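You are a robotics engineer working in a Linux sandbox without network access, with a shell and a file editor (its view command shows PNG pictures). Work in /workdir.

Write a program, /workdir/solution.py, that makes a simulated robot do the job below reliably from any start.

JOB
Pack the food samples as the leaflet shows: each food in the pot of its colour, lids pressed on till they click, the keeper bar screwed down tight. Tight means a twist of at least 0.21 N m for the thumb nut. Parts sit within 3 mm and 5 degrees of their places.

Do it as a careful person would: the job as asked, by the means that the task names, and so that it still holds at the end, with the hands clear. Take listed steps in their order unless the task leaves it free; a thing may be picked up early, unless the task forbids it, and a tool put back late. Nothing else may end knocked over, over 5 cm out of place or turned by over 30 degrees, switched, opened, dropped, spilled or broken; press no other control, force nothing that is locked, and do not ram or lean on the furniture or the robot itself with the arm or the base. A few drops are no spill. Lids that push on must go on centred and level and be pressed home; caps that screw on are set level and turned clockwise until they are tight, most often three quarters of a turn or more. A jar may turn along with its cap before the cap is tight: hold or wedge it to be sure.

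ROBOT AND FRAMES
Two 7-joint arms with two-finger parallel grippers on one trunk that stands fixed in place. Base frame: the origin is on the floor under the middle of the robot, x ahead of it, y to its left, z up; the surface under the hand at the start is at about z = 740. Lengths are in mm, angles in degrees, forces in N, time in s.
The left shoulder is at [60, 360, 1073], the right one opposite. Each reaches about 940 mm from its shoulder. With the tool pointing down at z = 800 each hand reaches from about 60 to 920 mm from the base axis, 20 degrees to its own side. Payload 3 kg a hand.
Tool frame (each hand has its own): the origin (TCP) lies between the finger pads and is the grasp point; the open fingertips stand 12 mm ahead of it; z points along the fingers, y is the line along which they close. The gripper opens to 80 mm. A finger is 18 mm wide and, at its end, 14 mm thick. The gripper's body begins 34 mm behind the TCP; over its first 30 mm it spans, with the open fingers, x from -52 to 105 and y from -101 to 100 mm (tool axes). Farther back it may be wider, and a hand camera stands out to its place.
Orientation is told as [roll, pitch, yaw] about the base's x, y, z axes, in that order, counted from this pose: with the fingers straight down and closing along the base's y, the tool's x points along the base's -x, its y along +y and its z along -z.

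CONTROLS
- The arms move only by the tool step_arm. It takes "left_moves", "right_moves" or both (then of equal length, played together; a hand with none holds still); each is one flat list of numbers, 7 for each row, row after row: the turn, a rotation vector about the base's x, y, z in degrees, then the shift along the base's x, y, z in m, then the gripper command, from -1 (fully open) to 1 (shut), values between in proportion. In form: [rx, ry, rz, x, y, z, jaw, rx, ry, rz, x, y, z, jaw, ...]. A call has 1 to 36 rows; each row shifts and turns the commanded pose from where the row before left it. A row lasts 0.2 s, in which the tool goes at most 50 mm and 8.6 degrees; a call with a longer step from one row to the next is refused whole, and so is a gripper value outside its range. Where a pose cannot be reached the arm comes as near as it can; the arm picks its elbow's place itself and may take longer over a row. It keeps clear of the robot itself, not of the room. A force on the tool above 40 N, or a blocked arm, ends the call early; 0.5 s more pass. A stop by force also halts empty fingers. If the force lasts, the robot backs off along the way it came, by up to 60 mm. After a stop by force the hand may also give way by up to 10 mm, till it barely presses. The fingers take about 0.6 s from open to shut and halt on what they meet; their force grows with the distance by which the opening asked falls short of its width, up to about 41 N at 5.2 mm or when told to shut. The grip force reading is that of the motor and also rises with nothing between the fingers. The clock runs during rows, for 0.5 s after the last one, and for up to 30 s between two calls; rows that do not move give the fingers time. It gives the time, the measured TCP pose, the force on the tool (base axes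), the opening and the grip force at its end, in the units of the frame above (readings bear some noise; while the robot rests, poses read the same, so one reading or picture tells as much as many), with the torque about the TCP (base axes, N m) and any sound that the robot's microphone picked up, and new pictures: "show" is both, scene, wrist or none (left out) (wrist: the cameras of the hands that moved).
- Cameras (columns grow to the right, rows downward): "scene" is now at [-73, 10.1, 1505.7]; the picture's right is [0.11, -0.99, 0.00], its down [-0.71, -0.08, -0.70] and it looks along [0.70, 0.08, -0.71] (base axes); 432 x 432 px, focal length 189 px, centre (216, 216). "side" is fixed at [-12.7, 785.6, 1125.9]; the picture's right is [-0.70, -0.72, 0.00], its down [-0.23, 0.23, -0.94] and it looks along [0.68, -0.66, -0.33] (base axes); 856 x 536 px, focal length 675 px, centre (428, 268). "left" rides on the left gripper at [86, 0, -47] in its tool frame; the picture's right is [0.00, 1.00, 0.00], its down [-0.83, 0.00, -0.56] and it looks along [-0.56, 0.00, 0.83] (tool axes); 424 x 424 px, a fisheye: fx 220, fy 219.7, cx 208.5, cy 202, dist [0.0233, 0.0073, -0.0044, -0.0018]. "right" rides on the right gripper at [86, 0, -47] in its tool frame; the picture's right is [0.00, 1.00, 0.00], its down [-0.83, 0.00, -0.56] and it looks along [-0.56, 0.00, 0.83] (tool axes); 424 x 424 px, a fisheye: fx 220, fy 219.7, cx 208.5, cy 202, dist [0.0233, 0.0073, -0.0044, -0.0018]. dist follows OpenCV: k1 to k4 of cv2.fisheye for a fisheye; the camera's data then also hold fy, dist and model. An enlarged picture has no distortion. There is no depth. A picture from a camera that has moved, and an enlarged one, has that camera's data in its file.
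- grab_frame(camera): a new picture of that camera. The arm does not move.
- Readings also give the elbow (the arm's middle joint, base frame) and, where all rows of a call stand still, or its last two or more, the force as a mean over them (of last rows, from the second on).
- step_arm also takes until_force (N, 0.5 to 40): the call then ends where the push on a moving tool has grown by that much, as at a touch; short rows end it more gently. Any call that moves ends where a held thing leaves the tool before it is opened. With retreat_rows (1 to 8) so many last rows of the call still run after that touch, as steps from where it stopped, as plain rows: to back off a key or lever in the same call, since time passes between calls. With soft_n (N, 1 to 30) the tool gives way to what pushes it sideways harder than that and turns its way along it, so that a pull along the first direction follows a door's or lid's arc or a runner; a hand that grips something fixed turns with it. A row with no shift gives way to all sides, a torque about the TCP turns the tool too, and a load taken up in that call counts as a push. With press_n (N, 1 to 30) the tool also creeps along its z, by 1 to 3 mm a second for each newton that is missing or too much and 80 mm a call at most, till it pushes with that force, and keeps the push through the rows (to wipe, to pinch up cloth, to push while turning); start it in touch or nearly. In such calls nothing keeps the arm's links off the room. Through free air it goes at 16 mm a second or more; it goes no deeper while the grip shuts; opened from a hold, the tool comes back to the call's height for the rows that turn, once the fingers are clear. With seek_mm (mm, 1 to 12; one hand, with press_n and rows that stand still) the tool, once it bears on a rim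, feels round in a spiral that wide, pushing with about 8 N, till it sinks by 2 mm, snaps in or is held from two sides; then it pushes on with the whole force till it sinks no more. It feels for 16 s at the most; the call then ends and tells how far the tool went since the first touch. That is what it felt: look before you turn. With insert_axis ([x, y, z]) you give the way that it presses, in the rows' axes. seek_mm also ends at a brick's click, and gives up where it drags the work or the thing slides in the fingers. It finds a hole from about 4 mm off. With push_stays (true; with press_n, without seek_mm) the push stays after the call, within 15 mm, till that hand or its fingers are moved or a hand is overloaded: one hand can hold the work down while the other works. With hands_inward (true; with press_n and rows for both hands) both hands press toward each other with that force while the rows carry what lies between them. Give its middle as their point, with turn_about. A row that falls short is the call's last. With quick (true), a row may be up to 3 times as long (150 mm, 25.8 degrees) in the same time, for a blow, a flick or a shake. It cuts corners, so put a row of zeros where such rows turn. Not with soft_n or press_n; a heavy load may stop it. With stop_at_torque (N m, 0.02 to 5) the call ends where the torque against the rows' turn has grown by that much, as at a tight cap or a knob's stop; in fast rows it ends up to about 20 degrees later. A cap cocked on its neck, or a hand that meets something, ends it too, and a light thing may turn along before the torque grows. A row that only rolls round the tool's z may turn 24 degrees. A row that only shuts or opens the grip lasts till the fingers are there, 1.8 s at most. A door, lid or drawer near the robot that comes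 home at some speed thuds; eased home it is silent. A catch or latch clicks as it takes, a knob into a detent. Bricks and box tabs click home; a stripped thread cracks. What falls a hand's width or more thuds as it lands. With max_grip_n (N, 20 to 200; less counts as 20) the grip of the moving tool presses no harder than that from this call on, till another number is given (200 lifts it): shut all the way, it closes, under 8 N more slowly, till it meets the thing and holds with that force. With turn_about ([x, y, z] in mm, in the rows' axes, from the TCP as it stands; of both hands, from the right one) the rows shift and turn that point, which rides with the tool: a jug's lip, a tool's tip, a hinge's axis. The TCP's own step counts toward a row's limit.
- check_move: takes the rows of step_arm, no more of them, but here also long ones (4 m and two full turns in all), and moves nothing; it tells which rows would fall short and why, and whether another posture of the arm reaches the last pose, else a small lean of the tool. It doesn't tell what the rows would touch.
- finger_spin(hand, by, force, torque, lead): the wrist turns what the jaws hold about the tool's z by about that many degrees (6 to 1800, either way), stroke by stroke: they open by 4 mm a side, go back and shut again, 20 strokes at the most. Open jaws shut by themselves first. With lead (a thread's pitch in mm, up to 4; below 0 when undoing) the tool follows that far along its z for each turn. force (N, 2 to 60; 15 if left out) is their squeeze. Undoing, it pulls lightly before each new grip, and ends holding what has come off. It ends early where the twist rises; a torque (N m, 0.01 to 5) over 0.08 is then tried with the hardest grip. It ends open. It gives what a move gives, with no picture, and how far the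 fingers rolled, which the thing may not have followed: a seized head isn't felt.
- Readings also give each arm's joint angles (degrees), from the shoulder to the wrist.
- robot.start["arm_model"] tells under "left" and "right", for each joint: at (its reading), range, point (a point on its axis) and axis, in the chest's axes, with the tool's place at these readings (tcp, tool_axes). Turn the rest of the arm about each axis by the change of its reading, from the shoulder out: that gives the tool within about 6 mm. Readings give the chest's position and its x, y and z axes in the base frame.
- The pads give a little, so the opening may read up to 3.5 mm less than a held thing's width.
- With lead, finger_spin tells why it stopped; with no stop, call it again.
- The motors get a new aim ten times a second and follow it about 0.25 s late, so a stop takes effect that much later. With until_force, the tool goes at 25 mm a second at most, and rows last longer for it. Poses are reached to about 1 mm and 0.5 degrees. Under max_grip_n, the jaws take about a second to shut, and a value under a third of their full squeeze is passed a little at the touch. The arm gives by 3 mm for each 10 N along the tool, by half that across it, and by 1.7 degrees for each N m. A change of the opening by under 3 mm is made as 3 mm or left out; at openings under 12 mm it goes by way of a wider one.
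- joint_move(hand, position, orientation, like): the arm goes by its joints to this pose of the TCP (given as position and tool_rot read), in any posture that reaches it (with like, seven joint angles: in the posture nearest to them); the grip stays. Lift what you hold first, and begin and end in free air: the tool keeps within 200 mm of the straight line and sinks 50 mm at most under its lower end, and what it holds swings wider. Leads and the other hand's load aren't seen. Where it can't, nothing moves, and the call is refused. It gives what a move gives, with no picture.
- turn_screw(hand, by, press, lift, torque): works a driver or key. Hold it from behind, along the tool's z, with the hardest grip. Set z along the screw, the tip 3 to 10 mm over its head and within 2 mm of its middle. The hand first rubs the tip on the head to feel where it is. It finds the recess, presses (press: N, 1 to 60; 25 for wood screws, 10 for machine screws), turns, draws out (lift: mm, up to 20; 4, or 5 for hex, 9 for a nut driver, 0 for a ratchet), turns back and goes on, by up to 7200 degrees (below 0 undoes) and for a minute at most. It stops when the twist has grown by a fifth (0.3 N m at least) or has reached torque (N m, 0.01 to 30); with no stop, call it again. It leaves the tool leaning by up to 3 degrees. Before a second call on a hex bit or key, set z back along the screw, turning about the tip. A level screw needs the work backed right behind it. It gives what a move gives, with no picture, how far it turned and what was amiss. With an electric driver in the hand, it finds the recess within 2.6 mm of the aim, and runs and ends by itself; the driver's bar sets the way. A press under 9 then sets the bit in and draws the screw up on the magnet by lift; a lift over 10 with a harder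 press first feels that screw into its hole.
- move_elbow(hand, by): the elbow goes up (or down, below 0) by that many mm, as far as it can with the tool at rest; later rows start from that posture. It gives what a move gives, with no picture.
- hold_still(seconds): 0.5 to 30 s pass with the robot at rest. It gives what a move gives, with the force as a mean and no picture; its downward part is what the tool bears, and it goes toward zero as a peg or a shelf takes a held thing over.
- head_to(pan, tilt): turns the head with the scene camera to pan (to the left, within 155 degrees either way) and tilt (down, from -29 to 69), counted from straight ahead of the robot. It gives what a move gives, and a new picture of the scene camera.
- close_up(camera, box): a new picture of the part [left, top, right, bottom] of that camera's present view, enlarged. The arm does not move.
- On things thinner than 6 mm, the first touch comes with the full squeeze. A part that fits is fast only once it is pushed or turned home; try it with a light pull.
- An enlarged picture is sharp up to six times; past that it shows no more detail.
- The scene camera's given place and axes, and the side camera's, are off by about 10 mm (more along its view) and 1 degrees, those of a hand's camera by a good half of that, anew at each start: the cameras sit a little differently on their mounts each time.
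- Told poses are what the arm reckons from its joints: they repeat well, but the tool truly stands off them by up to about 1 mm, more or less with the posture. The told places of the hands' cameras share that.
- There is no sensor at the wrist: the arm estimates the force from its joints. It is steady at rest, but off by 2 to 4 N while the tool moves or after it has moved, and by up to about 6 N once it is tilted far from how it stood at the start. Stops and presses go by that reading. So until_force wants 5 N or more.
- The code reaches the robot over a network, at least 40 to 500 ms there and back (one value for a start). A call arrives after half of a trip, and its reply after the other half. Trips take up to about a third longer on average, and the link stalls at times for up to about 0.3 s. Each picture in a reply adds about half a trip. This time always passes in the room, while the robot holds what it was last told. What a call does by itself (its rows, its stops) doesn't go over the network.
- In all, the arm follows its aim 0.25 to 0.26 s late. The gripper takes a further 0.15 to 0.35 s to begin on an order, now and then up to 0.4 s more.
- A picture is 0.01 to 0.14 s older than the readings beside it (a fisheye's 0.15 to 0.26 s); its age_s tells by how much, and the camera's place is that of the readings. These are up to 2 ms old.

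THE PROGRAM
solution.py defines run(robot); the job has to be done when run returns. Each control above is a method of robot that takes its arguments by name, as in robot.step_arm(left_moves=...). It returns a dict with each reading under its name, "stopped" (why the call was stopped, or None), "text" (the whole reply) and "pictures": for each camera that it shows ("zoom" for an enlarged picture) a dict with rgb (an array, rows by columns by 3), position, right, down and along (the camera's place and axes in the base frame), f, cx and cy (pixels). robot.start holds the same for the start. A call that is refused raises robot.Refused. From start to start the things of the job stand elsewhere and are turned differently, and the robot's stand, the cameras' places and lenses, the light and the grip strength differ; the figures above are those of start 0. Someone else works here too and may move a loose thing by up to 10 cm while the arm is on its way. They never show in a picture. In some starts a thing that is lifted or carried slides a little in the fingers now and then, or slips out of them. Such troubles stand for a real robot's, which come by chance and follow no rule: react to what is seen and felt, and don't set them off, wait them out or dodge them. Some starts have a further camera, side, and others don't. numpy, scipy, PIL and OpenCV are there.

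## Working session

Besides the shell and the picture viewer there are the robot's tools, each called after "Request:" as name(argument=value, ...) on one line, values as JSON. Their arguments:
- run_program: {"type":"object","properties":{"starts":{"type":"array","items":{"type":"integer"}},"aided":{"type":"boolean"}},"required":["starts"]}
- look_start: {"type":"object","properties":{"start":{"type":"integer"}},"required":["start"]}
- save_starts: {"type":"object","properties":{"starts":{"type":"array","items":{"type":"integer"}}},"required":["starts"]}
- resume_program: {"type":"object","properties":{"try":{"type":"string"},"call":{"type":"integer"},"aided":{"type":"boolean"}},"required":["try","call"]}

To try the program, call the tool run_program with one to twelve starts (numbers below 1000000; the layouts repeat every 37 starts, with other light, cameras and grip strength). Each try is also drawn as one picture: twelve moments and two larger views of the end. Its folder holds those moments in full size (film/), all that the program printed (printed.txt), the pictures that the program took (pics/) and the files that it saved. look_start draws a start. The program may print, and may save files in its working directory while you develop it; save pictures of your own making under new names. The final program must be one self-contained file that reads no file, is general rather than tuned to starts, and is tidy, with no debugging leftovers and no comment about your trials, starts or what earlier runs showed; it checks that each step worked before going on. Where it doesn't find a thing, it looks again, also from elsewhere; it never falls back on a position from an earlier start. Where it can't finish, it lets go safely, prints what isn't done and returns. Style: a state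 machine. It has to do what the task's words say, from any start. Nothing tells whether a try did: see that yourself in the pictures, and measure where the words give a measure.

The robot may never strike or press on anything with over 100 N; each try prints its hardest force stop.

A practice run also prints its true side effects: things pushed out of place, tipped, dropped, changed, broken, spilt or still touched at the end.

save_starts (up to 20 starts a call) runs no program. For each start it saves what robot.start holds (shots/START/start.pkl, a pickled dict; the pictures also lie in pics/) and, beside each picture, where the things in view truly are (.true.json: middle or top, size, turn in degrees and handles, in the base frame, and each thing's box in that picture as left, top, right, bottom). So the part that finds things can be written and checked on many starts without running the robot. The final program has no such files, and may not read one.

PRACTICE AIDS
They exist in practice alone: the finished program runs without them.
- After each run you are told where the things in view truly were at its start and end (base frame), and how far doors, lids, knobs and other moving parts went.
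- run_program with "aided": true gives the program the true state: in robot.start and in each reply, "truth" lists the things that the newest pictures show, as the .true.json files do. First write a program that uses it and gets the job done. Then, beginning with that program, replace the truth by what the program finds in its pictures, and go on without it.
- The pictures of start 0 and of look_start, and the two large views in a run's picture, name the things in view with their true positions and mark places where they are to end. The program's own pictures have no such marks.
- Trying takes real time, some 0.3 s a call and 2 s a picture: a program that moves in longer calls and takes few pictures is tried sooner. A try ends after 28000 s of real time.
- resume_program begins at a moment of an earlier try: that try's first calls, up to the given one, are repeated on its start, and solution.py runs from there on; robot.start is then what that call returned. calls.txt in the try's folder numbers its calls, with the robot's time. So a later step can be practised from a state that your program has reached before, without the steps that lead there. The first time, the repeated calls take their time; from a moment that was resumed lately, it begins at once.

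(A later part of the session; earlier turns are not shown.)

```bash
cd /workdir && cat src/f_plan.py
```

```text
# ---------------------------------------------------------------- planning

# tips: height of the fingertips over the part's foot; spare: how much wider than the part the jaws open
Grip = namedtuple("Grip", "tips spare force")
GRIPS = {"pot": Grip(29.5, 16, 25), "food": Grip(9.5, 17, None), "lid": Grip(2.5, 14, 200),
         "bar": Grip(3.0, 16, 200), "nut": Grip(3.2, 14, 30)}
LYING_POT_TIPS = {"across": 17.0, "along": 36.0}
LEANS = (0, 6, -6, 12, -12, 18, -18, 24, 30, 36, 42)
RIGHTING_LEANS = (0, -12, 12, -21, 24, -30, 36, 48)
BAR_SKEWS = (0, 12, -12, 24, -24, 32, -32)      # jaws set askew let a lean bring a far bar into reach
HOVER = 100.0           # the camera looks from this far behind a grasp
CARRY_FOOT = TABLE + STUD_TOP + 16
RELEASE_SPARE = 8.0
RELAY_COST = 12.0

Stance = namedtuple("Stance", "cost pose")
Plan = namedtuple("Plan", "cost arm pick place stop")    # stop: where it is set down on the way, or None


def clearance(pose, gap, cloud, load=None):
    """Distance between the cloud and the hand, with what it carries: (part, its frame in the tool's)."""
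    frame = pose.frame
    near = cloud[(np.abs(cloud[:, :2] - pose.p[:2]) < 230).all(1) & (cloud[:, 2] > pose.p[2] - 90)]
    boxes = np.array(BODY_BOXES + finger_boxes(gap), float)
    body = boxes[:len(BODY_BOXES)] * frame.axes[2]
    least = min(pose.p[2] + body.min(1).sum(1).min() - TABLE - 4, 50.0)
    pairs = [(frame.into(near), boxes)]
    if load:
        hull = load[0].shape.hull
        pairs.append(((frame @ load[1]).into(near), np.array([[hull.min(0), hull.max(0)]])))
    for points, bounds in pairs if len(near) else ():
        outside = np.maximum(np.maximum(bounds[:, 0] - points[:, None], points[:, None] - bounds[:, 1]), 0)
        least = min(least, np.sqrt((outside * outside).sum(2).min()))
    return float(least)


def grasp_pose(part, frame, yaw, lean):
    """The pose in which the jaws hold the part, as it stands at this frame."""
    tilt, tips = np.radians(lean), GRIPS[part.kind].tips
    if part.kind == "pot" and part.pitch == 90:
        tips = LYING_POT_TIPS["across" if abs(wrap(yaw - frame.yaw, 180)) < 45 else "along"]
    height = tips + FINGERTIP * np.cos(tilt) + 9 * abs(np.sin(tilt))
    return Pose(frame.p + height * UP + 7 * np.sin(tilt) * turn(yaw)[:, 0], yaw, lean)


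def level_pose(held, place, yaw):
    """The pose in which a part, held like this in the tool frame, stands level at the place."""
    lean = float(np.degrees(np.arctan2(held.axes[0, 2], -held.axes[2, 2])))
    return Pose(place - Pose(np.zeros(3), yaw, lean).frame.out(held.p), yaw, lean)


def grip_width(part, frame, yaw):
    skew = turn(yaw - frame.yaw)
    if part.kind == "bar":
        return (2 * part.radius + 14 * abs(skew[1, 0])) / abs(skew[0, 0])
    return float(np.ptp(part.shape.hull @ skew[:, 1]))


def turned_over(part, held, lean):
    """A held round part's pitch, and its frame in the tool's, once the tool has this lean."""
    tool = Pose(np.zeros(3), 0, lean).frame
    middle, axis = (tool @ held).out(part.shape.middle), (tool @ held).axes @ part.shape.axis
    pitch = int(round(np.degrees(np.arctan2(np.hypot(axis[0], axis[1]), axis[2]))))
    frame = Frame.at(*(middle - tipped(part.form, pitch).middle), np.degrees(np.arctan2(axis[1], axis[0])))
    return pitch, tool.inverse() @ frame


class Planner:
    """Chooses arms, grasps and ways."""

    def __init__(self, bench, arms):
        self.bench, self.arms = bench, arms
        self.failed = []        # (arm, pose) in which the present step has gone wrong

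    def rate(self, arm, pose, gap, cloud, lean_cost, spare=0.0):
        """The cost of working in this pose; None if it is out of reach or too tight."""
        ways = [pose.backed(HOVER), pose.raised(60)]
        if not all(arm.reaches(p, spare) for p in [pose] + ways):
            return None
        room = min(clearance(p, gap, cloud) for p in [pose, pose.backed(15), pose.backed(40)] + ways)
        if room < (1.5 if spare else 2.5):
            return None
        failures = sum(other is arm and apart(old.p, pose.p) < 30 and abs(old.yaw - pose.yaw) < 25
                       and abs(old.lean - pose.lean) < 9 for other, old in self.failed)
        return (lean_cost * abs(pose.lean) + 30 * max(1 - room / 12, 0) ** 2 + 0.01 * abs(arm.roll(pose))
                + 15 * failures)

    def picks(self, arm, part, frame, lean, cloud, skews=(0,)):
        """The ways to take the part with this lean."""
        period = {"bar": 180}.get(part.kind, 90 if part.shape.period else 15)
        stances = []
        for yaw in (yaw for skew in skews for yaw in arm.yaws(frame.p, frame.yaw + skew, period)):
            pose, width = grasp_pose(part, frame, yaw, lean), grip_width(part, frame, yaw)
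            cost = self.rate(arm, pose, min(width + GRIPS[part.kind].spare, 80), cloud, 0.3,
                             8 * (abs(wrap(yaw - frame.yaw, 90)) > 30 and any(skews)))
            if cost is not None:
                stances.append(Stance(cost + (2.0 if any(skews) else 0.6) * abs(width - 2 * part.radius), pose))
        return stances

    def places(self, arm, part, seat, lean, cloud):
        """The ways to put the part on its seat with this lean."""
        stances = []
        for yaw in arm.yaws(seat.p, seat.yaw, 180 if part.kind == "bar" else 10):
            pose = grasp_pose(part, seat, yaw, lean)
            if part.kind == "nut" and (lean or abs(arm.roll(pose) - arm.roll_range.mean()) > 50):
                continue
            cost = self.rate(arm, pose, 2 * part.radius + RELEASE_SPARE, cloud, 0.4 if part.kind == "food" else 1.0)
            if cost is not None:
                stances.append(Stance(cost, pose))
        return stances

    @staticmethod
    def pair(arm, part, frame, seat, picks, places):
        """The best plan out of these picks and places."""
        def cost(pick, place):
            swing = place.pose.yaw - pick.pose.yaw
            askew = part.shape.period and abs(wrap(frame.yaw + swing - seat.yaw, part.shape.period)) > 1
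            return pick.cost + place.cost + 0.01 * (abs(swing) + abs(pick.pose.yaw - arm.pose.yaw)) + 5 * askew

        plans = [Plan(cost(pick, place), arm, pick.pose, place.pose, None) for pick in picks for place in places]
        return min(plans, key=lambda plan: plan.cost, default=None)

    def direct(self, part, frame, seat, cloud, places):
        best = None
        for (arm, lean), stances in places.items():
            if best is None or min(stance.cost for stance in stances) + 0.3 * abs(lean) < best.cost:
                plan = self.pair(arm, part, frame, seat, self.picks(arm, part, frame, lean, cloud), stances)
                if plan and (best is None or plan.cost < best.cost):
                    best = plan
        return best

    def free_spots(self, part, cloud):
        """Empty places to set the part down on, the near and roomy ones first.  Food stays on its tray."""
        bench = self.bench
        if part.kind == "food" and bench.tray:
            spots = bench.tray.out(lattice(spread(84, 21), spread(44, 22), [TRAY_FLOOR]))
            cloud = cloud[cloud[:, 2] > TABLE + TRAY_SIZE[2] + 1]
        else:
            spots = bench.bare_spots()
        yaws = part.frame.yaw + np.arange(0, 180, 45 if part.kind == "bar" else 180)
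        wanted, rated = 120 if part.pitch else 40, []
        for frame in (Frame.at(*spot, yaw) for spot in spots for yaw in yaws):
            room = np.linalg.norm(np.maximum(np.abs(frame.into(cloud)) - part.shape.size / 2, 0)[:, :2], axis=1).min()
            if room > 20:
                rated.append((apart(frame.p, part.frame.p) - 4 * min(room, wanted), frame))
        return [frame for _, frame in sorted(rated, key=lambda entry: entry[0])]

    def relay(self, part, seat, cloud, places, limit):
        """A plan that first takes the part to a spot from which it can be seated well."""
        skews = BAR_SKEWS if part.kind == "bar" else (0,)
        picks = {(arm, lean): self.picks(arm, part, part.frame, lean, cloud, skews)
                 for lean in LEANS for arm in self.arms}
        picks = {key: sorted(stances, key=lambda stance: stance.cost)[:4] for key, stances in picks.items() if stances}
        order = sorted(picks, key=lambda key: picks[key][0].cost)[:4]
        easiest = min(stance.cost for stances in places.values() for stance in stances)
        good = {key: stances for key, stances in places.items() if min(s.cost for s in stances) < easiest + 3}
        best, found = None, 0
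        for stop in self.free_spots(part, cloud) if order else ():
            onward = self.direct(part, stop, seat, cloud, good)
            for arm, lean in order if onward else ():
                plan = self.pair(arm, part, part.frame, stop, picks[arm, lean], self.picks(arm, part, stop, lean, cloud))
                cost = plan.cost - 0.3 * abs(lean) + onward.cost + RELAY_COST if plan else np.inf
                found += bool(plan)
                if cost < (best.cost if best else limit):
                    best = plan._replace(cost=cost, stop=stop)
            if found > 24:
                break
        return best

    def put_down(self, arm, part, held, yaw, spots, cloud):
        """The pose and the spot for setting down a part that is held like this; None if there are none."""
        def cost(pose):
            mouth = (pose.frame @ held).yaw - arm.bearing(pose.p) - 180     # a lying pot is to face the arm
            rating = self.rate(arm, pose, 2 * part.radius + 2 * RELEASE_SPARE, cloud, 0)
            return np.inf if rating is None else (rating + 0.01 * abs(pose.yaw - yaw)
                                                  + 0.05 * abs(wrap(mouth)) * (part.pitch > 45))

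        for spot in spots:
            first = spot.yaw - (level_pose(held, spot.p, 0).frame @ held).yaw
            pose = min((level_pose(held, spot.p, yaw) for yaw in
                        arm.yaws(spot.p, first, 180 if part.kind == "bar" else 30)), key=cost)
            if cost(pose) < 10:
                return pose, spot
        return None

    def righting(self, part):
        """A plan that takes a fallen pot to a free spot, turned toward upright as far as the room allows."""
        cloud, options = self.bench.obstacles(part), []
        for arm, lean in ((arm, lean) for arm in self.arms for lean in RIGHTING_LEANS):
            for pick in sorted(self.picks(arm, part, part.frame, lean, cloud), key=lambda pick: pick.cost)[:4]:
                for last_lean in RIGHTING_LEANS:
                    pitch, held = turned_over(part, pick.pose.frame.inverse() @ part.frame, last_lean)
                    tilt = wrap(pitch, 90)      # what is left for it to fall by when it is let go
                    if abs(tilt) < 34 and pitch - tilt <= part.pitch:
                        cost = pick.cost + 0.3 * abs(last_lean) + pitch - tilt + abs(tilt)
                        options.append((cost, arm, pick.pose, replace(part, pitch=pitch), held))
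        spots = self.free_spots(part, cloud)[:40:2]
        for cost, arm, pick, turned, held in sorted(options, key=lambda option: option[0])[:30]:
            landing = self.put_down(arm, turned, held, pick.yaw, spots, cloud)
            if landing:
                return Plan(cost, arm, pick, *landing)
        return None

    def plan(self, part, seat, beneath):
        """How to bring the part to its seat, or at least nearer to it.  beneath: what it is put on."""
        if part.kind == "pot" and part.pitch:
            return self.righting(part)
        cloud, above = self.bench.obstacles(part), self.bench.obstacles(part, *beneath)
        places = {(arm, lean): self.places(arm, part, seat, lean, above) for lean in LEANS for arm in self.arms}
        places = {key: stances for key, stances in places.items() if stances}
        if not places:
            return None
        best = self.direct(part, part.frame, seat, cloud, places)
        easiest = min(stance.cost for stances in places.values() for stance in stances)
        if best is None or best.cost > easiest + RELAY_COST + 4:
            best = self.relay(part, seat, cloud, places, best.cost if best else np.inf) or best
        return best

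    def follow(self, plan, part):
        """The plan with its grasp set on the part's newest frame; None if that grasp will not do."""
        yaw = plan.pick.yaw
        if part.shape.period:
            skews = BAR_SKEWS if part.kind == "bar" else (0,)
            yaw += min((wrap(part.frame.yaw + skew - yaw, 90) for skew in skews), key=abs)
        pose = grasp_pose(part, part.frame, yaw, plan.pick.lean)
        gap = min(grip_width(part, part.frame, yaw) + GRIPS[part.kind].spare, 80)
        rating = self.rate(plan.arm, pose, gap, self.bench.obstacles(part), 0, 11 if part.kind == "bar" else 3)
        if rating is None or apart(pose.p, plan.pick.p) > 15:
            return None
        return plan._replace(pick=pose)

    def delivery(self, plan, part, held, place, beneath):
        """The yaw at which the part, held like this, is best put on the place; None if none will do."""
        cloud, planned = self.bench.obstacles(part, *beneath), plan.place.yaw
        if part.kind == "bar":
            askew = place.yaw - (level_pose(held, place.p, planned).frame @ held).yaw
            yaws = plan.arm.yaws(place.p, planned + askew, 180)
        else:
            yaws = plan.arm.yaws(place.p, planned, 10)
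        return next((yaw for yaw in sorted(yaws, key=lambda yaw: abs(yaw - planned)) if self.rate(
            plan.arm, level_pose(held, place.p, yaw), plan.arm.gap + RELEASE_SPARE, cloud, 0, 3) is not None), None)

    def lay_by(self, plan, part, held):
        """The plan changed to putting the held part down on a free spot; None if none is in reach."""
        cloud = self.bench.obstacles(part)
        landing = self.put_down(plan.arm, part, held, plan.arm.pose.yaw, self.free_spots(part, cloud), cloud)
        return landing and Plan(plan.cost, plan.arm, plan.pick, *landing)

    def vantage(self, arm, point, height, swing=0.0, lean=0.0):
        """A pose that high over the point from which the arm's camera sees it; None if there is none."""
        bearing, tilt, cloud = arm.bearing(point), np.radians(lean), self.bench.obstacles()
        camera = Pose(np.zeros(3), 0, lean).frame.out(CAMERA)
        ahead = -camera[0] - (height + camera[2]) * np.tan(np.radians(22) - tilt)
        for back in range(0, 240, 20):
            pose = Pose(point + height * UP + ahead * turn(bearing + swing)[:, 0] - back * turn(bearing)[:, 0],
                        bearing + swing, lean)
            if arm.reaches(pose) and clearance(pose, 80, cloud) > 25:
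                return pose
        return None

    def route(self, arm, goal, load=None):
        """Poses by way of which the arm gets to the goal through free air."""
        cloud = self.bench.obstacles(*(load[:1] if load else ()))
        gap = max(arm.gap, arm.opening)
        needed = min(14.0, *(clearance(pose, gap, cloud, load) - 1 for pose in (arm.pose, goal)))
        spare = 5 if arm.reaches(arm.pose, 5) and arm.reaches(goal, 5) else 13

        def drawn_in(pose, by, rise):
            return replace(pose, p=pose.p - by * turn(arm.bearing(pose.p))[:, 0] + rise * UP)

        for back, rise in ((0, 0), (0, 50), (70, 0), (70, 50), (150, 0), (150, 60), (250, 60), (250, 150)):
            ways = [drawn_in(arm.pose, back, rise), drawn_in(goal, back, rise), goal] if back or rise else [goal]
            poses = [pose for a, b in zip([arm.pose] + ways, ways) for pose in a.steps_to(b, 20, 8)]
            if all(arm.reaches(pose, spare) for pose in poses) and all(
                    clearance(pose, gap, cloud, load) > max(needed, 0.5) for pose in poses):
                return ways
        return None
```

```bash
cd /workdir && cat src/e_bench.py
```

```text
# ---------------------------------------------------------------- what lies on the table

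LEAFLET_WIDTH, LEAFLET_HEIGHT, LEAFLET_LEAN = 420.0, 297.0, 31.0
TRAY_SIZE = (238.0, 158.0, 11.0)


def leaflet_point(up, across):
    """A point of the leaflet's face, in the frame of the middle of its lower edge."""
    lean = np.radians(LEAFLET_LEAN)
    return np.stack([up * np.sin(lean), across, 5.5 + up * np.cos(lean)], -1)


LEAFLET = Shape(leaflet_point(*lattice([0, LEAFLET_HEIGHT], [-LEAFLET_WIDTH / 2, LEAFLET_WIDTH / 2]).T),
                NO_EDGES, np.zeros((0, 3)), 360)


class Map:
    """A level grid over a part of the table."""

    def __init__(self, xs, ys, step):
        self.xs, self.ys, self.step = np.arange(*xs, step), np.arange(*ys, step), step

    def points(self, z):
        return lattice(self.xs, self.ys, [z]).reshape(len(self.xs), len(self.ys), 3)

    def sample(self, view, z, farthest=720):
        points = self.points(z)
        rgb, seen = view.colours(points)
        return rgb, seen & (np.linalg.norm(points - view.eye.p, axis=2) < farthest)

    def mean(self, layer, radius, region, yaw=0.0):
        """At each place, the layer's mean over region(x, y), turned by yaw."""
        offsets = spread(radius, self.step)
        x, y, _ = (lattice(offsets, offsets, [0]) @ turn(yaw)).T
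        kernel = region(x, y).reshape(len(offsets), -1).astype(np.float32)
        return cv2.filter2D(layer.astype(np.float32), -1, kernel / kernel.sum(),
                            borderType=cv2.BORDER_CONSTANT)

    def peaks(self, response, count, least, spacing):
        response = response.copy()
        for _ in range(count):
            i, j = np.unravel_index(response.argmax(), response.shape)
            if response[i, j] < least:
                return
            yield self.xs[i], self.ys[j], float(response[i, j])
            cv2.circle(response, (int(j), int(i)), int(spacing / self.step), -1.0, -1)

    def rectangles(self, inside, around, length, width, yaws, count=1, least=0.0):
        """Places (score, x, y, yaw) of a rectangle that is `inside` within and `around` outside."""
        def depth(x, y):
            return np.maximum(np.abs(x) - length / 2, np.abs(y) - width / 2)

        radius, found = np.hypot(length, width) / 2 + 30, []
        for yaw in yaws:
            response = (self.mean(inside, radius, lambda x, y: (depth(x, y) < 0) & (depth(x, y) > -45), yaw)
                        + self.mean(around, radius, lambda x, y: np.abs(depth(x, y) - 12) < 9, yaw)) / 2
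            found += [(score, x, y, yaw) for x, y, score in self.peaks(response, count, least, 80)]
        best = []
        for place in sorted(found, reverse=True):
            if all(apart(place[1:], other[1:]) > 60 for other in best):
                best.append(place)
        return best[:count]


WORK_AREA = Map((250, 1250), (-650, 850), 4.0)
TABLE_MIDDLE = Map((520, 820), (-400, 600), 10.0)


def table_colour(views):
    """The commonest colour in the middle of the table."""
    pixels = np.vstack([rgb[seen] for rgb, seen in (TABLE_MIDDLE.sample(v, TABLE, 600) for v in views)])
    colour = np.percentile(pixels, 60, axis=0)
    for margin in (0.2, 0.12, 0.1):
        colour = np.median(pixels[np.abs(pixels / colour - 1).max(1) < margin], 0)
    return colour


def bare_table(views):
    """Where any of these views shows the bare table, and where none of them does."""
    bare = covered = False
    for view in views:
        rgb, seen = WORK_AREA.sample(view, TABLE + 3)
        bare = bare | (seen & tinted(rgb, "table") & (rgb[..., 0] < 1.14 * TABLE_COLOUR[0]))
        covered = covered | seen
    return bare, covered & ~bare


def label_match(view, carrier):
    """What share of the labels shows in the colours of the wells, were the carrier to lie like this."""
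    hits = []
    for colour, (x, y) in WELLS.items():
        rgb, seen = view.colours(carrier.out(lattice(x + spread(28, 7), np.sign(y) * np.array([79, 84, 89]),
                                                     [CARRIER_TOP])))
        hits += list(tinted(rgb, colour) & seen)
    return np.mean(hits)


def fit_empty_carrier(view, guess, reach):
    """For a camera that is not calibrated yet: the height and tilt are left free as well."""
    frame = search(view, CARRIER, guess, reach, (-3, 0, 3), spread(18, 6), 2.0)
    return refine(view, CARRIER, frame, (10, 10, 10, 1, 1, 3), (4, 2.5, 1.5, 1.5))


def find_carrier(views):
    """The carrier's frame, from views that may be taken from afar; None if they do not show it."""
    best, found = 0.2, None
    for view in views:
        rgb, seen = WORK_AREA.sample(view, TABLE + CARRIER_TOP, 560)
        slate = seen & tinted(rgb, "slate")
        for _, x, y, yaw in WORK_AREA.rectangles(slate, seen & ~slate, 250, 170, range(0, 180, 6), 1, 0.6):
            fit = fit_empty_carrier(view, Frame.at(x, y, TABLE, yaw), 20)
            for frame in (fit.frame, fit.frame @ Frame.at(0, 0, 0, 180)):
                score = fit.support * label_match(view, frame)
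                if score > best:
                    best, found = score, Frame.at(*frame.p[:2], TABLE, frame.yaw)
    return found


def find_leaflet(views, bare, covered):
    """The frame of the middle of the leaflet's lower edge, x pointing away from its face."""
    def plate(x, y):
        return (x > 0) & (x < 130) & (np.abs(y) < LEAFLET_WIDTH / 2)

    def margin(x, y):
        return (x > -25) & (x < 100) & (np.abs(y) < LEAFLET_WIDTH / 2 + 30) & ~plate(x, y)

    places = []
    for yaw in spread(36, 3):
        response = WORK_AREA.mean(covered, 270, plate, yaw) + WORK_AREA.mean(bare, 270, margin, yaw)
        places += [(score, x, y, yaw) for x, y, score in WORK_AREA.peaks(response, 1, 1.35, 0)]
    if not places:
        return None
    _, x, y, yaw = max(places)
    shifts, best = lattice(spread(18, 2), spread(18, 2), [0]), []
    for frame in (Frame.at(x, y, TABLE, yaw + angle) for angle in spread(3, 1)):
        score = sum(view.edge_score(*edges_of(view, LEAFLET, frame)[1:], shifts, 1.0)[0] for view in views)
        best.append((score.max(), frame.moved(shifts[score.argmax()])))
    return max(best, key=lambda entry: entry[0])[1]


def within(frame, points, length, width):
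    local = frame.into(points)
    return (np.abs(local[..., 0]) < length / 2) & (np.abs(local[..., 1]) < width / 2)


def solid(shape):
    """Points over a part's sides and top, to test the hand's clearance against."""
    length, width, height = shape.size[0], shape.size[1], shape.hull[:, 2].max()
    if shape is BAR:
        return shape.hull
    if shape.pitch == 90:
        return np.vstack([shape.hull, shape.hull * [0, 1, 1]])
    radius = max(length, width) / 2 * (1.25 if shape.period == 90 else 1.0)
    height += 1.8 * (shape is POT)
    levels = np.arange(height, 2, -13)
    return np.vstack([ring(radius, z, int(radius)) for z in levels] + [ring(radius / 2, height, 8)])


def hollowness(view, end):
    """How much darker a pot's end is within its rim: 0 for its base, 1 for its mouth."""
    (inside, _), (rim, _) = view.colours(end.out(POT.skin * [1, 1, 0])), view.colours(end.out(ring(23.1, 0)))
    return float(np.clip(4 * (np.median(rim.max(1)) / max(np.median(inside, 0).max(), 1.0) - 1), 0, 1))


@dataclass(eq=False)
class Part:
    name: str
    kind: str                   # pot, food, lid, bar or nut
    form: Shape                 # as it stands upright
    colour: str
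    frame: Frame = None         # None while it is not known where it is
    pitch: int = 0              # how far it is tipped over
    seen_from: float = np.inf   # distance of the camera that gave the frame
    seated: bool = False

    @property
    def shape(self):
        return tipped(self.form, self.pitch)

    @property
    def tint(self):
        return f"inside {self.colour}" if self.shape is POT else self.colour

    @property
    def postures(self):
        """The ways in which it may come to rest after a fall."""
        pitches = {"pot": (0, 90, 180), "food": (0,) if self.form.period else (0, 90)}.get(self.kind, (0,))
        return [replace(self, pitch=pitch) for pitch in pitches]

    @property
    def radius(self):
        return self.shape.size[1] / 2

    @property
    def height(self):
        return self.shape.hull[:, 2].max()

    @property
    def roughness(self):
        """By how many pixels its outline may miss that of its shape."""
        return 1.3 if self.kind == "food" else 0.8

    def track(self, view, guess, reach, turns=(0.0,)):
        """Fit it near the guess by its edges alone."""
        pixel = np.linalg.norm(guess.p + self.height * UP - view.eye.p) / view.focal[0]
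        return refine(view, self.shape, search(view, self.shape, guess, reach, turns),
                      (5, 5, 0, 0, 0, 8 * bool(self.shape.period)), agree=self.roughness * max(1.0, 0.7 / pixel))

    def track_in_hand(self, view, held, enough):
        """Fit it in the tool frame, near where it was held: it may have slid or swung between the pads."""
        best = None
        for x, z, pitch in sorted(lattice([0, -4, 4], [0, 3, 6, 9], [0, -7, 7]), key=lambda v: np.abs(v).sum()):
            fit = refine(view, self.shape, view.tool @ Frame.at(x, 0, z, 0, pitch) @ held,
                         (3, 0.3, 3, 0, 3, 0), agree=1.2)
            best = fit if best is None or fit.support > best.support else best
            if best.support >= enough:
                break
        return best._replace(frame=view.tool.inverse() @ best.frame)


Sighting = namedtuple("Sighting", "score name pitch frame distance")


class Bench:
    """Where everything is, as far as the cameras have shown."""

    def __init__(self):
        self.carrier = self.leaflet = self.tray = self.stand = None
        self.stood = []         # places at which things have stood, so there is table under them
        self.pots = {c: Part(f"{c} pot", "pot", POT, c) for c in WELLS}
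        self.foods = {c: Part(name, "food", shape, "rice" if c == "white" else c)
                      for c, (name, shape) in FOODS.items()}
        self.lids = [Part("lid", "lid", LID, "blue") for _ in WELLS]
        self.bar = Part("keeper bar", "bar", BAR, "white")
        self.nut = Part("thumb nut", "nut", NUT, "brass")
        self.parts = [*self.pots.values(), *self.foods.values(), *self.lids, self.bar, self.nut]

    def find_furniture(self, views):
        self.leaflet = find_leaflet(views, *bare_table(views)) or self.leaflet
        self.find_tray(views)

    def find_tray(self, views):
        bare, covered = bare_table(views)
        points = WORK_AREA.points(TABLE)
        other = within(self.carrier, points, *CARRIER_SIZE)
        if self.leaflet:
            other |= within(self.leaflet @ Frame.at(250, 0, 0), points, 500, LEAFLET_WIDTH + 60)
        for _, x, y, yaw in WORK_AREA.rectangles(covered & ~other, bare, *TRAY_SIZE[:2], range(0, 180, 3), 1, 0.75):
            self.tray = Frame.at(x, y, TABLE, yaw)

    def loaded_carrier(self, view, frame):
        """The carrier's shape, with the edges of it and of its load that show were it at this frame."""
        eye, covered, marks = frame.into(view.eye.p), np.zeros_like(view.clear), []

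        def uncovered(edges):
            return edges[view.read(covered, view.project(frame.out(edges[:, :3])), cv2.INTER_NEAREST) == 0]

        load = [(part, self.carrier.inverse() @ part.frame) for part in self.parts
                if part.seated and part.kind != "food"]
        for part, seat in sorted(load, key=lambda entry: (-round(entry[1].p[2]), apart(entry[1].p, eye))):
            edges = part.shape.marks if part.kind == "pot" else part.shape.edges(seat.into(eye))
            marks.append(uncovered(np.hstack([seat.out(edges[:, :3]), edges[:, 3:] @ seat.axes.T])))
            view.paint(covered, (frame @ seat).out(part.shape.hull), 1)
        return replace(CARRIER, marks=np.vstack(marks + [uncovered(CARRIER.marks)]))

    def fit_carrier(self, view, reach, swing, blur):
        pixel = np.linalg.norm(self.carrier.out([0, 0, POT_RIM]) - view.eye.p) / view.focal[0]
        frame = search(view, self.loaded_carrier(view, self.carrier), self.carrier, reach,
                       spread(swing, blur), blur=blur)
        shape = self.loaded_carrier(view, frame)
        fit = refine(view, shape, search(view, shape, frame, 2 * blur, (-1, 0, 1)),
                     (5, 5, 0, 0, 0, 3), (3, 1.5, 1.5), agree=np.clip(0.8 / pixel, 0.8, 1.3))
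        note("carrier", reach, fit.frame.p - self.carrier.p, fit.frame.yaw - self.carrier.yaw, fit.support, fit.count)
        return fit if fit.count > 60 else fit._replace(support=0.0)

    def locate_carrier(self, view):
        """Measure the carrier anew, also if it has been moved; its load goes along.  False if it is not seen."""
        fit = self.fit_carrier(view, 4, 1, 1.5)
        if fit.support < 0.55:
            fit = max(self.fit_carrier(view, 24, 6, 1.5), self.fit_carrier(view, 112, 36, 3.0),
                      key=lambda wider: wider.support)
        if fit.support < 0.55:
            return False
        for part in self.parts:
            if part.seated:
                part.frame = fit.frame @ (self.carrier.inverse() @ part.frame)
        self.carrier = fit.frame
        return True

    @staticmethod
    def filled(view, pot):
        """Whether something brighter than its wall lies in the pot; None if the view does not tell."""
        floor = pot.frame.out(np.vstack([ring(radius, 25, 12) for radius in (4, 8, 12)]))
        mouth = pot.frame.out([0, 0, 45])
        crossing = floor + (view.eye.p - floor) * ((mouth[2] - floor[:, 2:]) / (view.eye.p[2] - floor[:, 2:]))
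        (inside, seen), (wall, _), (rim, _) = (
            view.colours(points) for points in (floor, pot.frame.out(POT.skin), pot.frame.out(ring(23.1, 45))))
        seen &= np.linalg.norm(crossing - mouth, axis=1) < 19.5
        if seen.sum() < 5:
            return None
        contrast = np.percentile(inside[seen].max(1), 70) - np.percentile(wall.max(1), 25)
        note("filled", pot.name, contrast / np.median(rim.max(1)), seen.sum())
        return bool(contrast > 0.16 * np.median(rim.max(1)))

    def floors(self, part, point):
        """Heights of what a loose part may rest on at this place."""
        if part.kind == "bar":
            return [TABLE + BAR_RESTS, TABLE]
        if within(self.carrier, point, *CARRIER_SIZE):
            return [TABLE + CARRIER_TOP, TABLE + WELL_FLOOR]
        if self.tray and within(self.tray, point, TRAY_SIZE[0] - 16, TRAY_SIZE[1] - 16):
            return [TABLE + TRAY_FLOOR]
        return [TABLE]

    def bare_spots(self):
        """Places on the table top: they lie among those at which things have stood."""
        region = cv2.convexHull(np.array(self.stood, np.float32)[:, :2].copy())
        return [spot for spot in lattice(np.arange(300, 950, 30), np.arange(-500, 750, 30), [TABLE])
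                if cv2.pointPolygonTest(region, (spot[0], spot[1]), False) >= 0]

    def behind_leaflet(self, point):
        return bool(self.leaflet and within(self.leaflet @ Frame.at(400, 0, 0), point, 800, LEAFLET_WIDTH))

    @staticmethod
    def likeness(view, part, frame):
        """How well the colours in and round the part's outline suit it, from 0 to 1."""
        shape = part.shape
        rgb, seen = view.colours(frame.out(shape.skin))
        if seen.mean() < 0.4:
            return 0.0
        share, own = tinted(rgb, part.tint)[seen].mean(), np.median(rgb[seen], 0)
        if shape is POT:
            rim, _ = view.colours(frame.out(ring(23.1, 45)))
            near = np.linalg.norm(frame.p - view.eye.p) < 260
            return max(share * hollowness(view, frame.moved(45 * UP)),
                       near * tinted(rim, f"rim {part.colour}").mean() * 0.8)
        if part.kind == "pot":
            facing = unit(frame.into(view.eye.p) - shape.middle) @ shape.axis
            end = frame @ Frame.at(*(shape.middle + np.sign(facing) * 22 * shape.axis), 0, part.pitch)
            wrong = abs((facing > 0) - hollowness(view, end))
            plain = np.clip(2.5 * abs(facing) - 0.5, 0, 1)
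            share = min(1.4 * share, 1.0) * (1 - 0.7 * (plain * wrong + (1 - plain) * 0.4))
        if part.kind == "nut":
            hole, _ = view.colours(frame.out([[0, 0, 15.0]]))
            share *= 1.0 if hole.max() < 0.85 * own.max() else 0.3
        _, points, _ = edges_of(view, replace(shape, marks=NO_EDGES), frame)
        rgb, seen = view.colours(points + 6 * unit(points - frame.out(shape.middle)) * [1, 1, 0.5])
        pale = part.tint in ("white", "rice")
        same = np.linalg.norm(rgb - own, axis=1) < 16 if pale else tinted(rgb, part.tint)
        return share * np.clip(1.25 - 2 * (same & seen).mean(), 0, 1)

    def measure(self, view, part, guess, reach):
        """The part's frame near the guess, and how sure that is, from 0 to 1."""
        swing, step = {"food": (min(part.shape.period / 2, 90), 9), "bar": (4, 2)}.get(part.kind, (27, 9))
        fit = part.track(view, guess, reach, spread(swing * bool(part.shape.period), step))
        return fit.frame, float(fit.support * self.likeness(view, part, fit.frame))

    @staticmethod
    def candidates(area, part, mask, seen):
        """Places (x, y, yaws) at which the mask of the part's colour has about its size."""
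        if part.kind == "bar":
            return [(x, y, [yaw]) for _, x, y, yaw in
                    area.rectangles(mask, seen & ~mask, 220, 54, range(0, 180, 6), 2, 0.75)]
        inner, outer = {"pot": (0, 20), "lid": (20, 28)}.get(part.kind, (0, 12))
        response = (area.mean(mask, outer, lambda x, y: (np.hypot(x, y) >= inner) & (np.hypot(x, y) < outer))
                    - area.mean(mask, outer + 24, lambda x, y: np.abs(np.hypot(x, y) - outer - 17) < 6) * 0.8)
        yaws = range(0, 360, 45) if part.kind == "pot" and part.shape.period else [0]
        return [(x, y, yaws) for x, y, _ in area.peaks(response, 10, 0.3, 2.4 * outer)]

    def sighting(self, view, part, point, yaws):
        """The best fit of the part on the ray through this point of its colour."""
        level = part.height / 2 if part.kind == "food" or part.pitch else part.height
        ray, fits = point - view.eye.p, []
        for floor in self.floors(part, point):
            x, y, _ = point + ray * (floor + level - point[2]) / ray[2]
            fits += [self.measure(view, part, Frame.at(x, y, floor, yaw), 11) for yaw in yaws]
        frame, score = max(fits, key=lambda fit: fit[1])
        score *= 0.7 if part.kind == "food" and frame.p[2] != TABLE + TRAY_FLOOR else 1.0
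        return Sighting(score, part.name, part.pitch, frame, np.linalg.norm(frame.p - view.eye.p))

    def sightings(self, view, parts, lost):
        """Every place in this view that looks like one of these parts.  The lost one may have fallen."""
        x, y, z = view.eye.p
        farthest = min(2.2 * (z - TABLE), 560)
        area = Map((x - farthest, x + farthest), (y - farthest, y + farthest), 3.0)
        explained, found = np.zeros_like(view.clear), []
        if self.leaflet:
            view.paint(explained, self.leaflet.out(LEAFLET.hull), 1)
        for part in self.parts:
            if part.seated:
                view.paint(explained, part.frame.out(part.shape.hull), 1)
        sought = list({part.name: part for part in parts}.values()) + (lost.postures[1:] if lost else [])
        for kind, level in (("pot", 45), ("lid", 11), ("bar", 20), ("nut", 12), ("food", 17)):
            rgb, seen = area.sample(view, TABLE + level, farthest)
            seen &= view.read(explained, view.project(area.points(TABLE + level)), cv2.INTER_NEAREST) == 0
            for part in (part for part in sought if part.kind == kind):
                for u, v, yaws in self.candidates(area, part, seen & tinted(rgb, part.tint), seen):
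                    point, strayed = np.array([u, v, TABLE + level]), lost and part.name == lost.name
                    if self.behind_leaflet(point) or (
                            not strayed and within(self.carrier, point, *np.add(CARRIER_SIZE, part.radius))):
                        continue
                    sighting = self.sighting(view, part, point, yaws)
                    if sighting.score > 0.25:
                        found.append(sighting)
                    if sighting.score > 0.55 and kind != "food":
                        view.paint(explained, sighting.frame.out(part.shape.hull), 1)
        return found

    def update(self, views, lost=None):
        """Take up where these views show the loose parts to be."""
        loose, groups = [part for part in self.parts if not part.seated and not part.pitch], []
        for sighting in sorted((s for view in views for s in self.sightings(view, loose, lost)),
                               key=lambda s: -s.score):
            group = next((g for g in groups if (g[0].name, g[0].pitch) == (sighting.name, sighting.pitch)
                          and apart(g[0].frame.p, sighting.frame.p) < 14), None)
            groups.append([sighting]) if group is None else group.append(sighting)
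        ranked = sorted((max(group, key=lambda s: s.score / (1 if s.pitch else s.distance))._replace(
            score=group[0].score + 0.2 * sum(s.score for s in group[1:])) for group in groups), key=lambda s: -s.score)
        if lost:
            note("lost", lost.name, *[f"{s.pitch}:{s.frame.p.round()} y{s.frame.yaw:.0f} {s.score:.2f}" for s in ranked if s.name == lost.name][:5])

        def stays(part):
            return [s for s in ranked if s.name == part.name and apart(s.frame.p, part.frame.p) < 20]

        def gone(part):
            return not stays(part) and any(view.shows(part.frame.out(part.shape.hull)) for view in views)

        unknown = [part for part in loose if part.frame is None]
        moved = [part for part in loose if part.frame is not None and gone(part)]
        for part in loose:
            if part.frame is not None and stays(part) and stays(part)[0].score > 0.45:
                best = stays(part)[0]
                if best.distance < part.seen_from or apart(best.frame.p, part.frame.p) > 8:
                    part.frame, part.seen_from = best.frame, best.distance
        for sighting in ranked:
            part = next((p for p in moved * (sighting.score > 0.6) + unknown if p.name == sighting.name), None)
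            if part and sighting.score > 0.5 * bool(lost) and not any(
                    apart(other.frame.p, sighting.frame.p) < 0.8 * (other.radius + part.radius)
                    for other in self.parts if other.frame is not None and other not in moved):
                part.frame, part.pitch, part.seen_from = sighting.frame, sighting.pitch, sighting.distance
                (moved if part in moved else unknown).remove(part)
        if self.bar.frame and self.bar.frame.p[2] == TABLE + BAR_RESTS:
            self.stand = self.bar.frame

    def obstacles(self, *without):
        """Points over everything that stands on the table, but for these parts."""
        posts = [lattice([x], [0], np.arange(top, CARRIER_TOP, -6)) + ring(4, 0, 6)[:, None]
                 for x, top in ((-41, PIN_TOP), (0, STUD_TOP), (41, PIN_TOP))]
        clouds = [self.carrier.out(post.reshape(-1, 3)) for post in posts]
        clouds.append(self.carrier.out(lattice(spread(125, 12.5), spread(94, 11.75), [CARRIER_TOP])))
        if self.leaflet:
            face = leaflet_point(*lattice(np.arange(0, LEAFLET_HEIGHT + 25, 13), spread(LEAFLET_WIDTH / 2 + 7, 15.5)).T)
            stand = lattice(np.arange(20, 170, 20), [-LEAFLET_WIDTH / 2 - 7, LEAFLET_WIDTH / 2 + 7], [6])
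            clouds.append(self.leaflet.out(np.vstack([face, stand]) - [7, 0, 0]))
        if self.tray:
            rim = lattice(spread(TRAY_SIZE[0] / 2, 11.9), spread(TRAY_SIZE[1] / 2, 11.28), [TRAY_SIZE[2]])
            clouds.append(self.tray.out(rim[(np.abs(rim[:, :2]) > np.array(TRAY_SIZE[:2]) / 2 - 3).any(1)]))
        if self.stand:
            clouds.append(self.stand.out(np.vstack([lattice([-76, -66, 66, 76], spread(30, 10), [0]),
                                                    lattice(spread(60, 15), [-8, 8], [-8])])))
        clouds += [part.frame.out(solid(part.shape)) for part in self.parts
                   if part.frame is not None and part not in without]
        return np.vstack(clouds)
```

```bash
cd /workdir && cat tr.py && cat x8.py && cat dev_wrap.py && ls runs | tail -30 && ls runs/034_start45
```

```text
from off import *
import main
class Rb: pass
def load(run):
    d=sorted(glob.glob(f'/workdir/runs/{run}*'),key=len)[0]; calls,snaps,base=pickle.load(open(d+'/trace.pkl','rb')); return d,calls,snaps,base
class Trace:
    def __init__(s,run): s.d,s.calls,s.snaps,s.base=load(run); f=sorted((x for x in glob.glob(s.d+'/pics/*.png')),key=lambda x:int(os.path.basename(x).split('_')[0])); L=s.looks(); s.files=dict(zip(L,f[len(f)-len(L):]))
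    def reply(s,n):
        r=dict(s.calls[n-1-s.base][2]); r['pictures']={c:{**p,'rgb':cv2.imread(s.files[n])[...,::-1]} for c,p in r.get('pictures',{}).items()}; return r
    def job(s,n,state=None):
        c=[x for x in s.snaps if x[0]<=n and (state is None or x[1]==state)][-1]; r=Rb(); r.start=s.reply(c[0]) if c[0]>s.base else None; r.Refused=KeyError; return restore(c[2],r)
    def view(s,n,job=None):
        job=job or s.job(n); r=s.reply(n); side=list(r['pictures'])[0]
        return mkview(r['pictures'][side],r,side,[a for a in job.arms if a.side==side][0].lens)
    def looks(s): return [i+1+s.base for i,c in enumerate(s.calls) if c[2].get('pictures')]

def full(v,k=1.0): return cv2.resize(np.clip(v.rgb,0,255).astype(np.uint8)[...,::-1],None,fx=k,fy=k,interpolation=cv2.INTER_CUBIC)

def experiment(j,s):
    arm,bench=j.arm,j.bench
    above=grasp_pose(bench.nut,j.seat_frame,0,0).raised(3)
    first,last=arm.bearing(above.p)+arm.roll_range[::-1]+[-15,30]
    arm.opening,arm.sounds=44.0,""
    arm.go(Pose(np.array([*above.p[:2],arm.pose.p[2]+2]),first)); arm.feel(Pose(above.p,first-6))
    for k in range(9):
        arm.settle(Pose(np.array([*bench.carrier.p[:2],above.p[2]]),arm.pose.yaw)); y0=arm.pose.yaw; slack=arm.twist
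        arm.jaws(0,max_grip_n=200); g=arm.gap; arm.sink(6,3); out=[]
        for _ in range(10):
            arm.send([np.array([0,0,-2.5,0,0,0])]); out.append(arm.twist-slack)
            if out[-1]>0.8: break
        wound,push,z=arm.twist,arm.reading('wrist_force')[2],arm.pose.p[2]
        arm.jaws(44); held=wound-arm.twist; arm.sink(-6,6)
        before=bench.carrier; v=arm.look(); v.hide(j.seat_frame.out(NUT.hull)); bench.locate_carrier(v)
        note('X','%.0f'%(y0-arm.pose.yaw),np.array(out),'held',held,'push',push,'z',z,arm.pose.p[2],'g',g,'carrier',wrap(before.yaw-bench.carrier.yaw),arm.sounds.count('pop'),arm.sounds.count('snap'))
    j.withdraw(); arm.call('hold_still',seconds=3); note('X',arm.sounds.count('pop'),arm.sounds.count('snap'))


# ======== development wrapper
import pickle, io, base64, time, traceback
np.set_printoptions(suppress=True, linewidth=220, precision=2)
_LOG, _SNAP, _CALLS = [], [], []
_SHAPES = {"POT": POT, "LID": LID, "NUT": NUT, "BAR": BAR, **{k: v[1] for k, v in FOODS.items()}}
def _fmt(v):
    if isinstance(v, Pose): return f"<{v.p.round(0)} y{v.yaw:.0f} l{v.lean:.0f}>"
    if isinstance(v, (float, np.floating)): return f"{v:.2f}"
    return str(v)
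def note(*a): _LOG.append(f"   [{len(_CALLS)+_BASE[0]}] " + " ".join(map(_fmt, a)))
_BASE = [0]
_print = print
def print(*a):
    _print(*a); note("!!", *a)
class _Proxy:
    def __init__(s, r): s.r, s.start, s.Refused = r, r.start, r.Refused
    def __getattr__(s, n):
        def f(**k):
            rep = getattr(s.r, n)(**k)
            _CALLS.append((n, k, {a: ({c: {x: y for x, y in p.items() if x != "rgb"} for c, p in b.items()} if a == "pictures" else b) for a, b in rep.items()}))
            extra = [l for l in rep["text"].splitlines() if "heard" in l or "reach" in l]
            if rep["stopped"] or extra: note("<<", n, rep["stopped"], *extra)
            return rep
        return f
class _P(pickle.Pickler):
    def persistent_id(s, o):
        if isinstance(o, _Proxy): return "robot"
        if isinstance(o, Shape): return next(k for k, v in _SHAPES.items() if v is o)  # forms only
        if isinstance(o, View): return "view"
        if isinstance(o, dict) and "text" in o and "stopped" in o or isinstance(o, dict) and "arm_model" in o: return "reply"
        if isinstance(o, type) and o.__name__ in ("Job","Arm","Bench","Planner","Part","Frame","Pose","Lens","Plan","Step","State","Fit") : return "cls " + o.__name__
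def restore(blob, robot):
    class U(pickle.Unpickler):
        def persistent_load(s, k):
            if k.startswith("cls "): return globals()[k[4:]]
            return {"robot": robot, "view": None, "reply": robot.start, **_SHAPES}[k]
    job = U(io.BytesIO(blob)).load()
    for p in job.bench.parts:
        if "shape" in vars(p): p.form = vars(p).pop("shape"); p.colour = vars(p).pop("tint").replace("inside ", ""); p.pitch = 0
    if "stand" not in vars(job.bench): job.bench.stand = None; job.planner.failed = []
    class R: start = {**_MODEL, **(robot.start or {})}; Refused = robot.Refused
    if robot.start:
        R.start["arm_model"] = _MODEL["arm_model"]
        fresh = Job(R)
        for new, old in [(fresh, job), (fresh.bench, job.bench), (fresh.planner, job.planner), *zip(fresh.arms, job.arms)]:
            for k, v in vars(new).items():
                if k not in vars(old) or k == "roll_range": setattr(old, k, v)
    return job
_enter = Job.enter
def _traced(self, state):
    b = io.BytesIO(); _P(b).dump(self); _SNAP.append((len(_CALLS) + _BASE[0], state.name, b.getvalue()))
    _LOG.append(f"[{len(_CALLS)+_BASE[0]}] {state.name} {tuple(self.todo[0]) if self.todo and state.name in ('CHOOSE',) else ''} t={_CALLS[-1][2]['time'] if _CALLS else 0:.0f}")
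    return _enter(self, state)
Job.enter = _traced
RESUME = None
_MODEL = {'arm_model': {'left': {'at': [11.53, 13.68, 4.18, 106.82, -1.13, 59.46, 16.17], 'range': [[-164.0, 164.0], [-99.0, 99.0], [-164.0, 164.0], [6.0, 174.0], [-164.0, 164.0], [-33.0, 179.0], [-209.0, 119.0]], 'point': [[60.0, 360.0, 0.0], [60.0, 360.0, 0.0], [133.2, 345.1, 307.0], [210.3, 323.2, 287.6], [568.9, 220.9, 164.0], [568.9, 220.9, 164.0], [653.5, 196.3, 57.2]], 'axis': [[0.0, 0.0, -1.0], [0.1999, 0.9798, 0.0], [-0.2317, 0.0473, -0.9716], [0.2688, 0.963, -0.0173], [-0.8279, 0.2402, 0.5069], [0.2784, 0.9605, -0.0003], [-0.0012, 0.0006, 1.0]], 'slides': [False, False, False, False, False, False, False], 'tcp': [653.6, 196.3, -42.8], 'tool_axes': [[-1.0, 0.0, -0.0012], [0.0, 1.0, -0.0006], [0.0012, -0.0006, -1.0]]}, 'right': {'at': [-1.08, -8.04, 0.59, 129.79, 0.08, 58.26, -0.53], 'range': [[-164.0, 164.0], [-99.0, 99.0], [-164.0, 164.0], [6.0, 174.0], [-164.0, 164.0], [-33.0, 179.0], [-209.0, 119.0]], 'point': [[60.0, -360.0, 0.0], [60.0, -360.0, 0.0], [15.8, -359.2, 312.9], [97.5, -359.9, 324.4], [467.4, -363.3, 192.5], [467.4, -363.3, 192.5], [555.4, -364.2, 85.5]], 'axis': [[0.0, 0.0, 1.0], [0.0189, 0.9998, 0.0], [-0.1399, 0.0026, 0.9902], [0.0088, 1.0, -0.0014], [0.8503, -0.0082, -0.5262], [0.0095, 1.0, -0.0002], [-0.0001, -0.0002, -1.0]], 'slides': [False, False, False, False, False, False, False], 'tcp': [555.4, -364.2, -14.5], 'tool_axes': [[-1.0, 0.0003, 0.0001], [0.0003, 1.0, -0.0002], [-0.0001, -0.0002, -1.0]]}}}
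def run(robot):
    robot = _Proxy(robot)
    try:
        if RESUME:
            _BASE[0] = RESUME[0]; job = restore(base64.b64decode(RESUME[2]), robot)
            globals().get("experiment", lambda j, s: j.run(s))(job, State[RESUME[1]])
        else: Job(robot).run()
    except Exception:
        _print(traceback.format_exc()[-700:]); _LOG.append(traceback.format_exc())
    finally:
        open("log.txt", "w").write("\n".join(_LOG) + "\n")
        pickle.dump((_CALLS, _SNAP, _BASE[0]), open("trace.pkl", "wb"))
025_start16
025_start17
025_start2
025_start4
025_start6
025_start7
025_start9
026_start5
027_start5
028_start16
029_start5
030_start17
031_start14
032_start15
033_start17
034_start38
034_start39
034_start40
034_start45
034_start47
034_start48
034_start49
034_start50
034_start55
034_start61
034_start64
034_start72
035_start49
036_start49
037_start61
calls.txt
film
film.png
log.txt
pics
printed.txt
solution.py
trace.pkl
```

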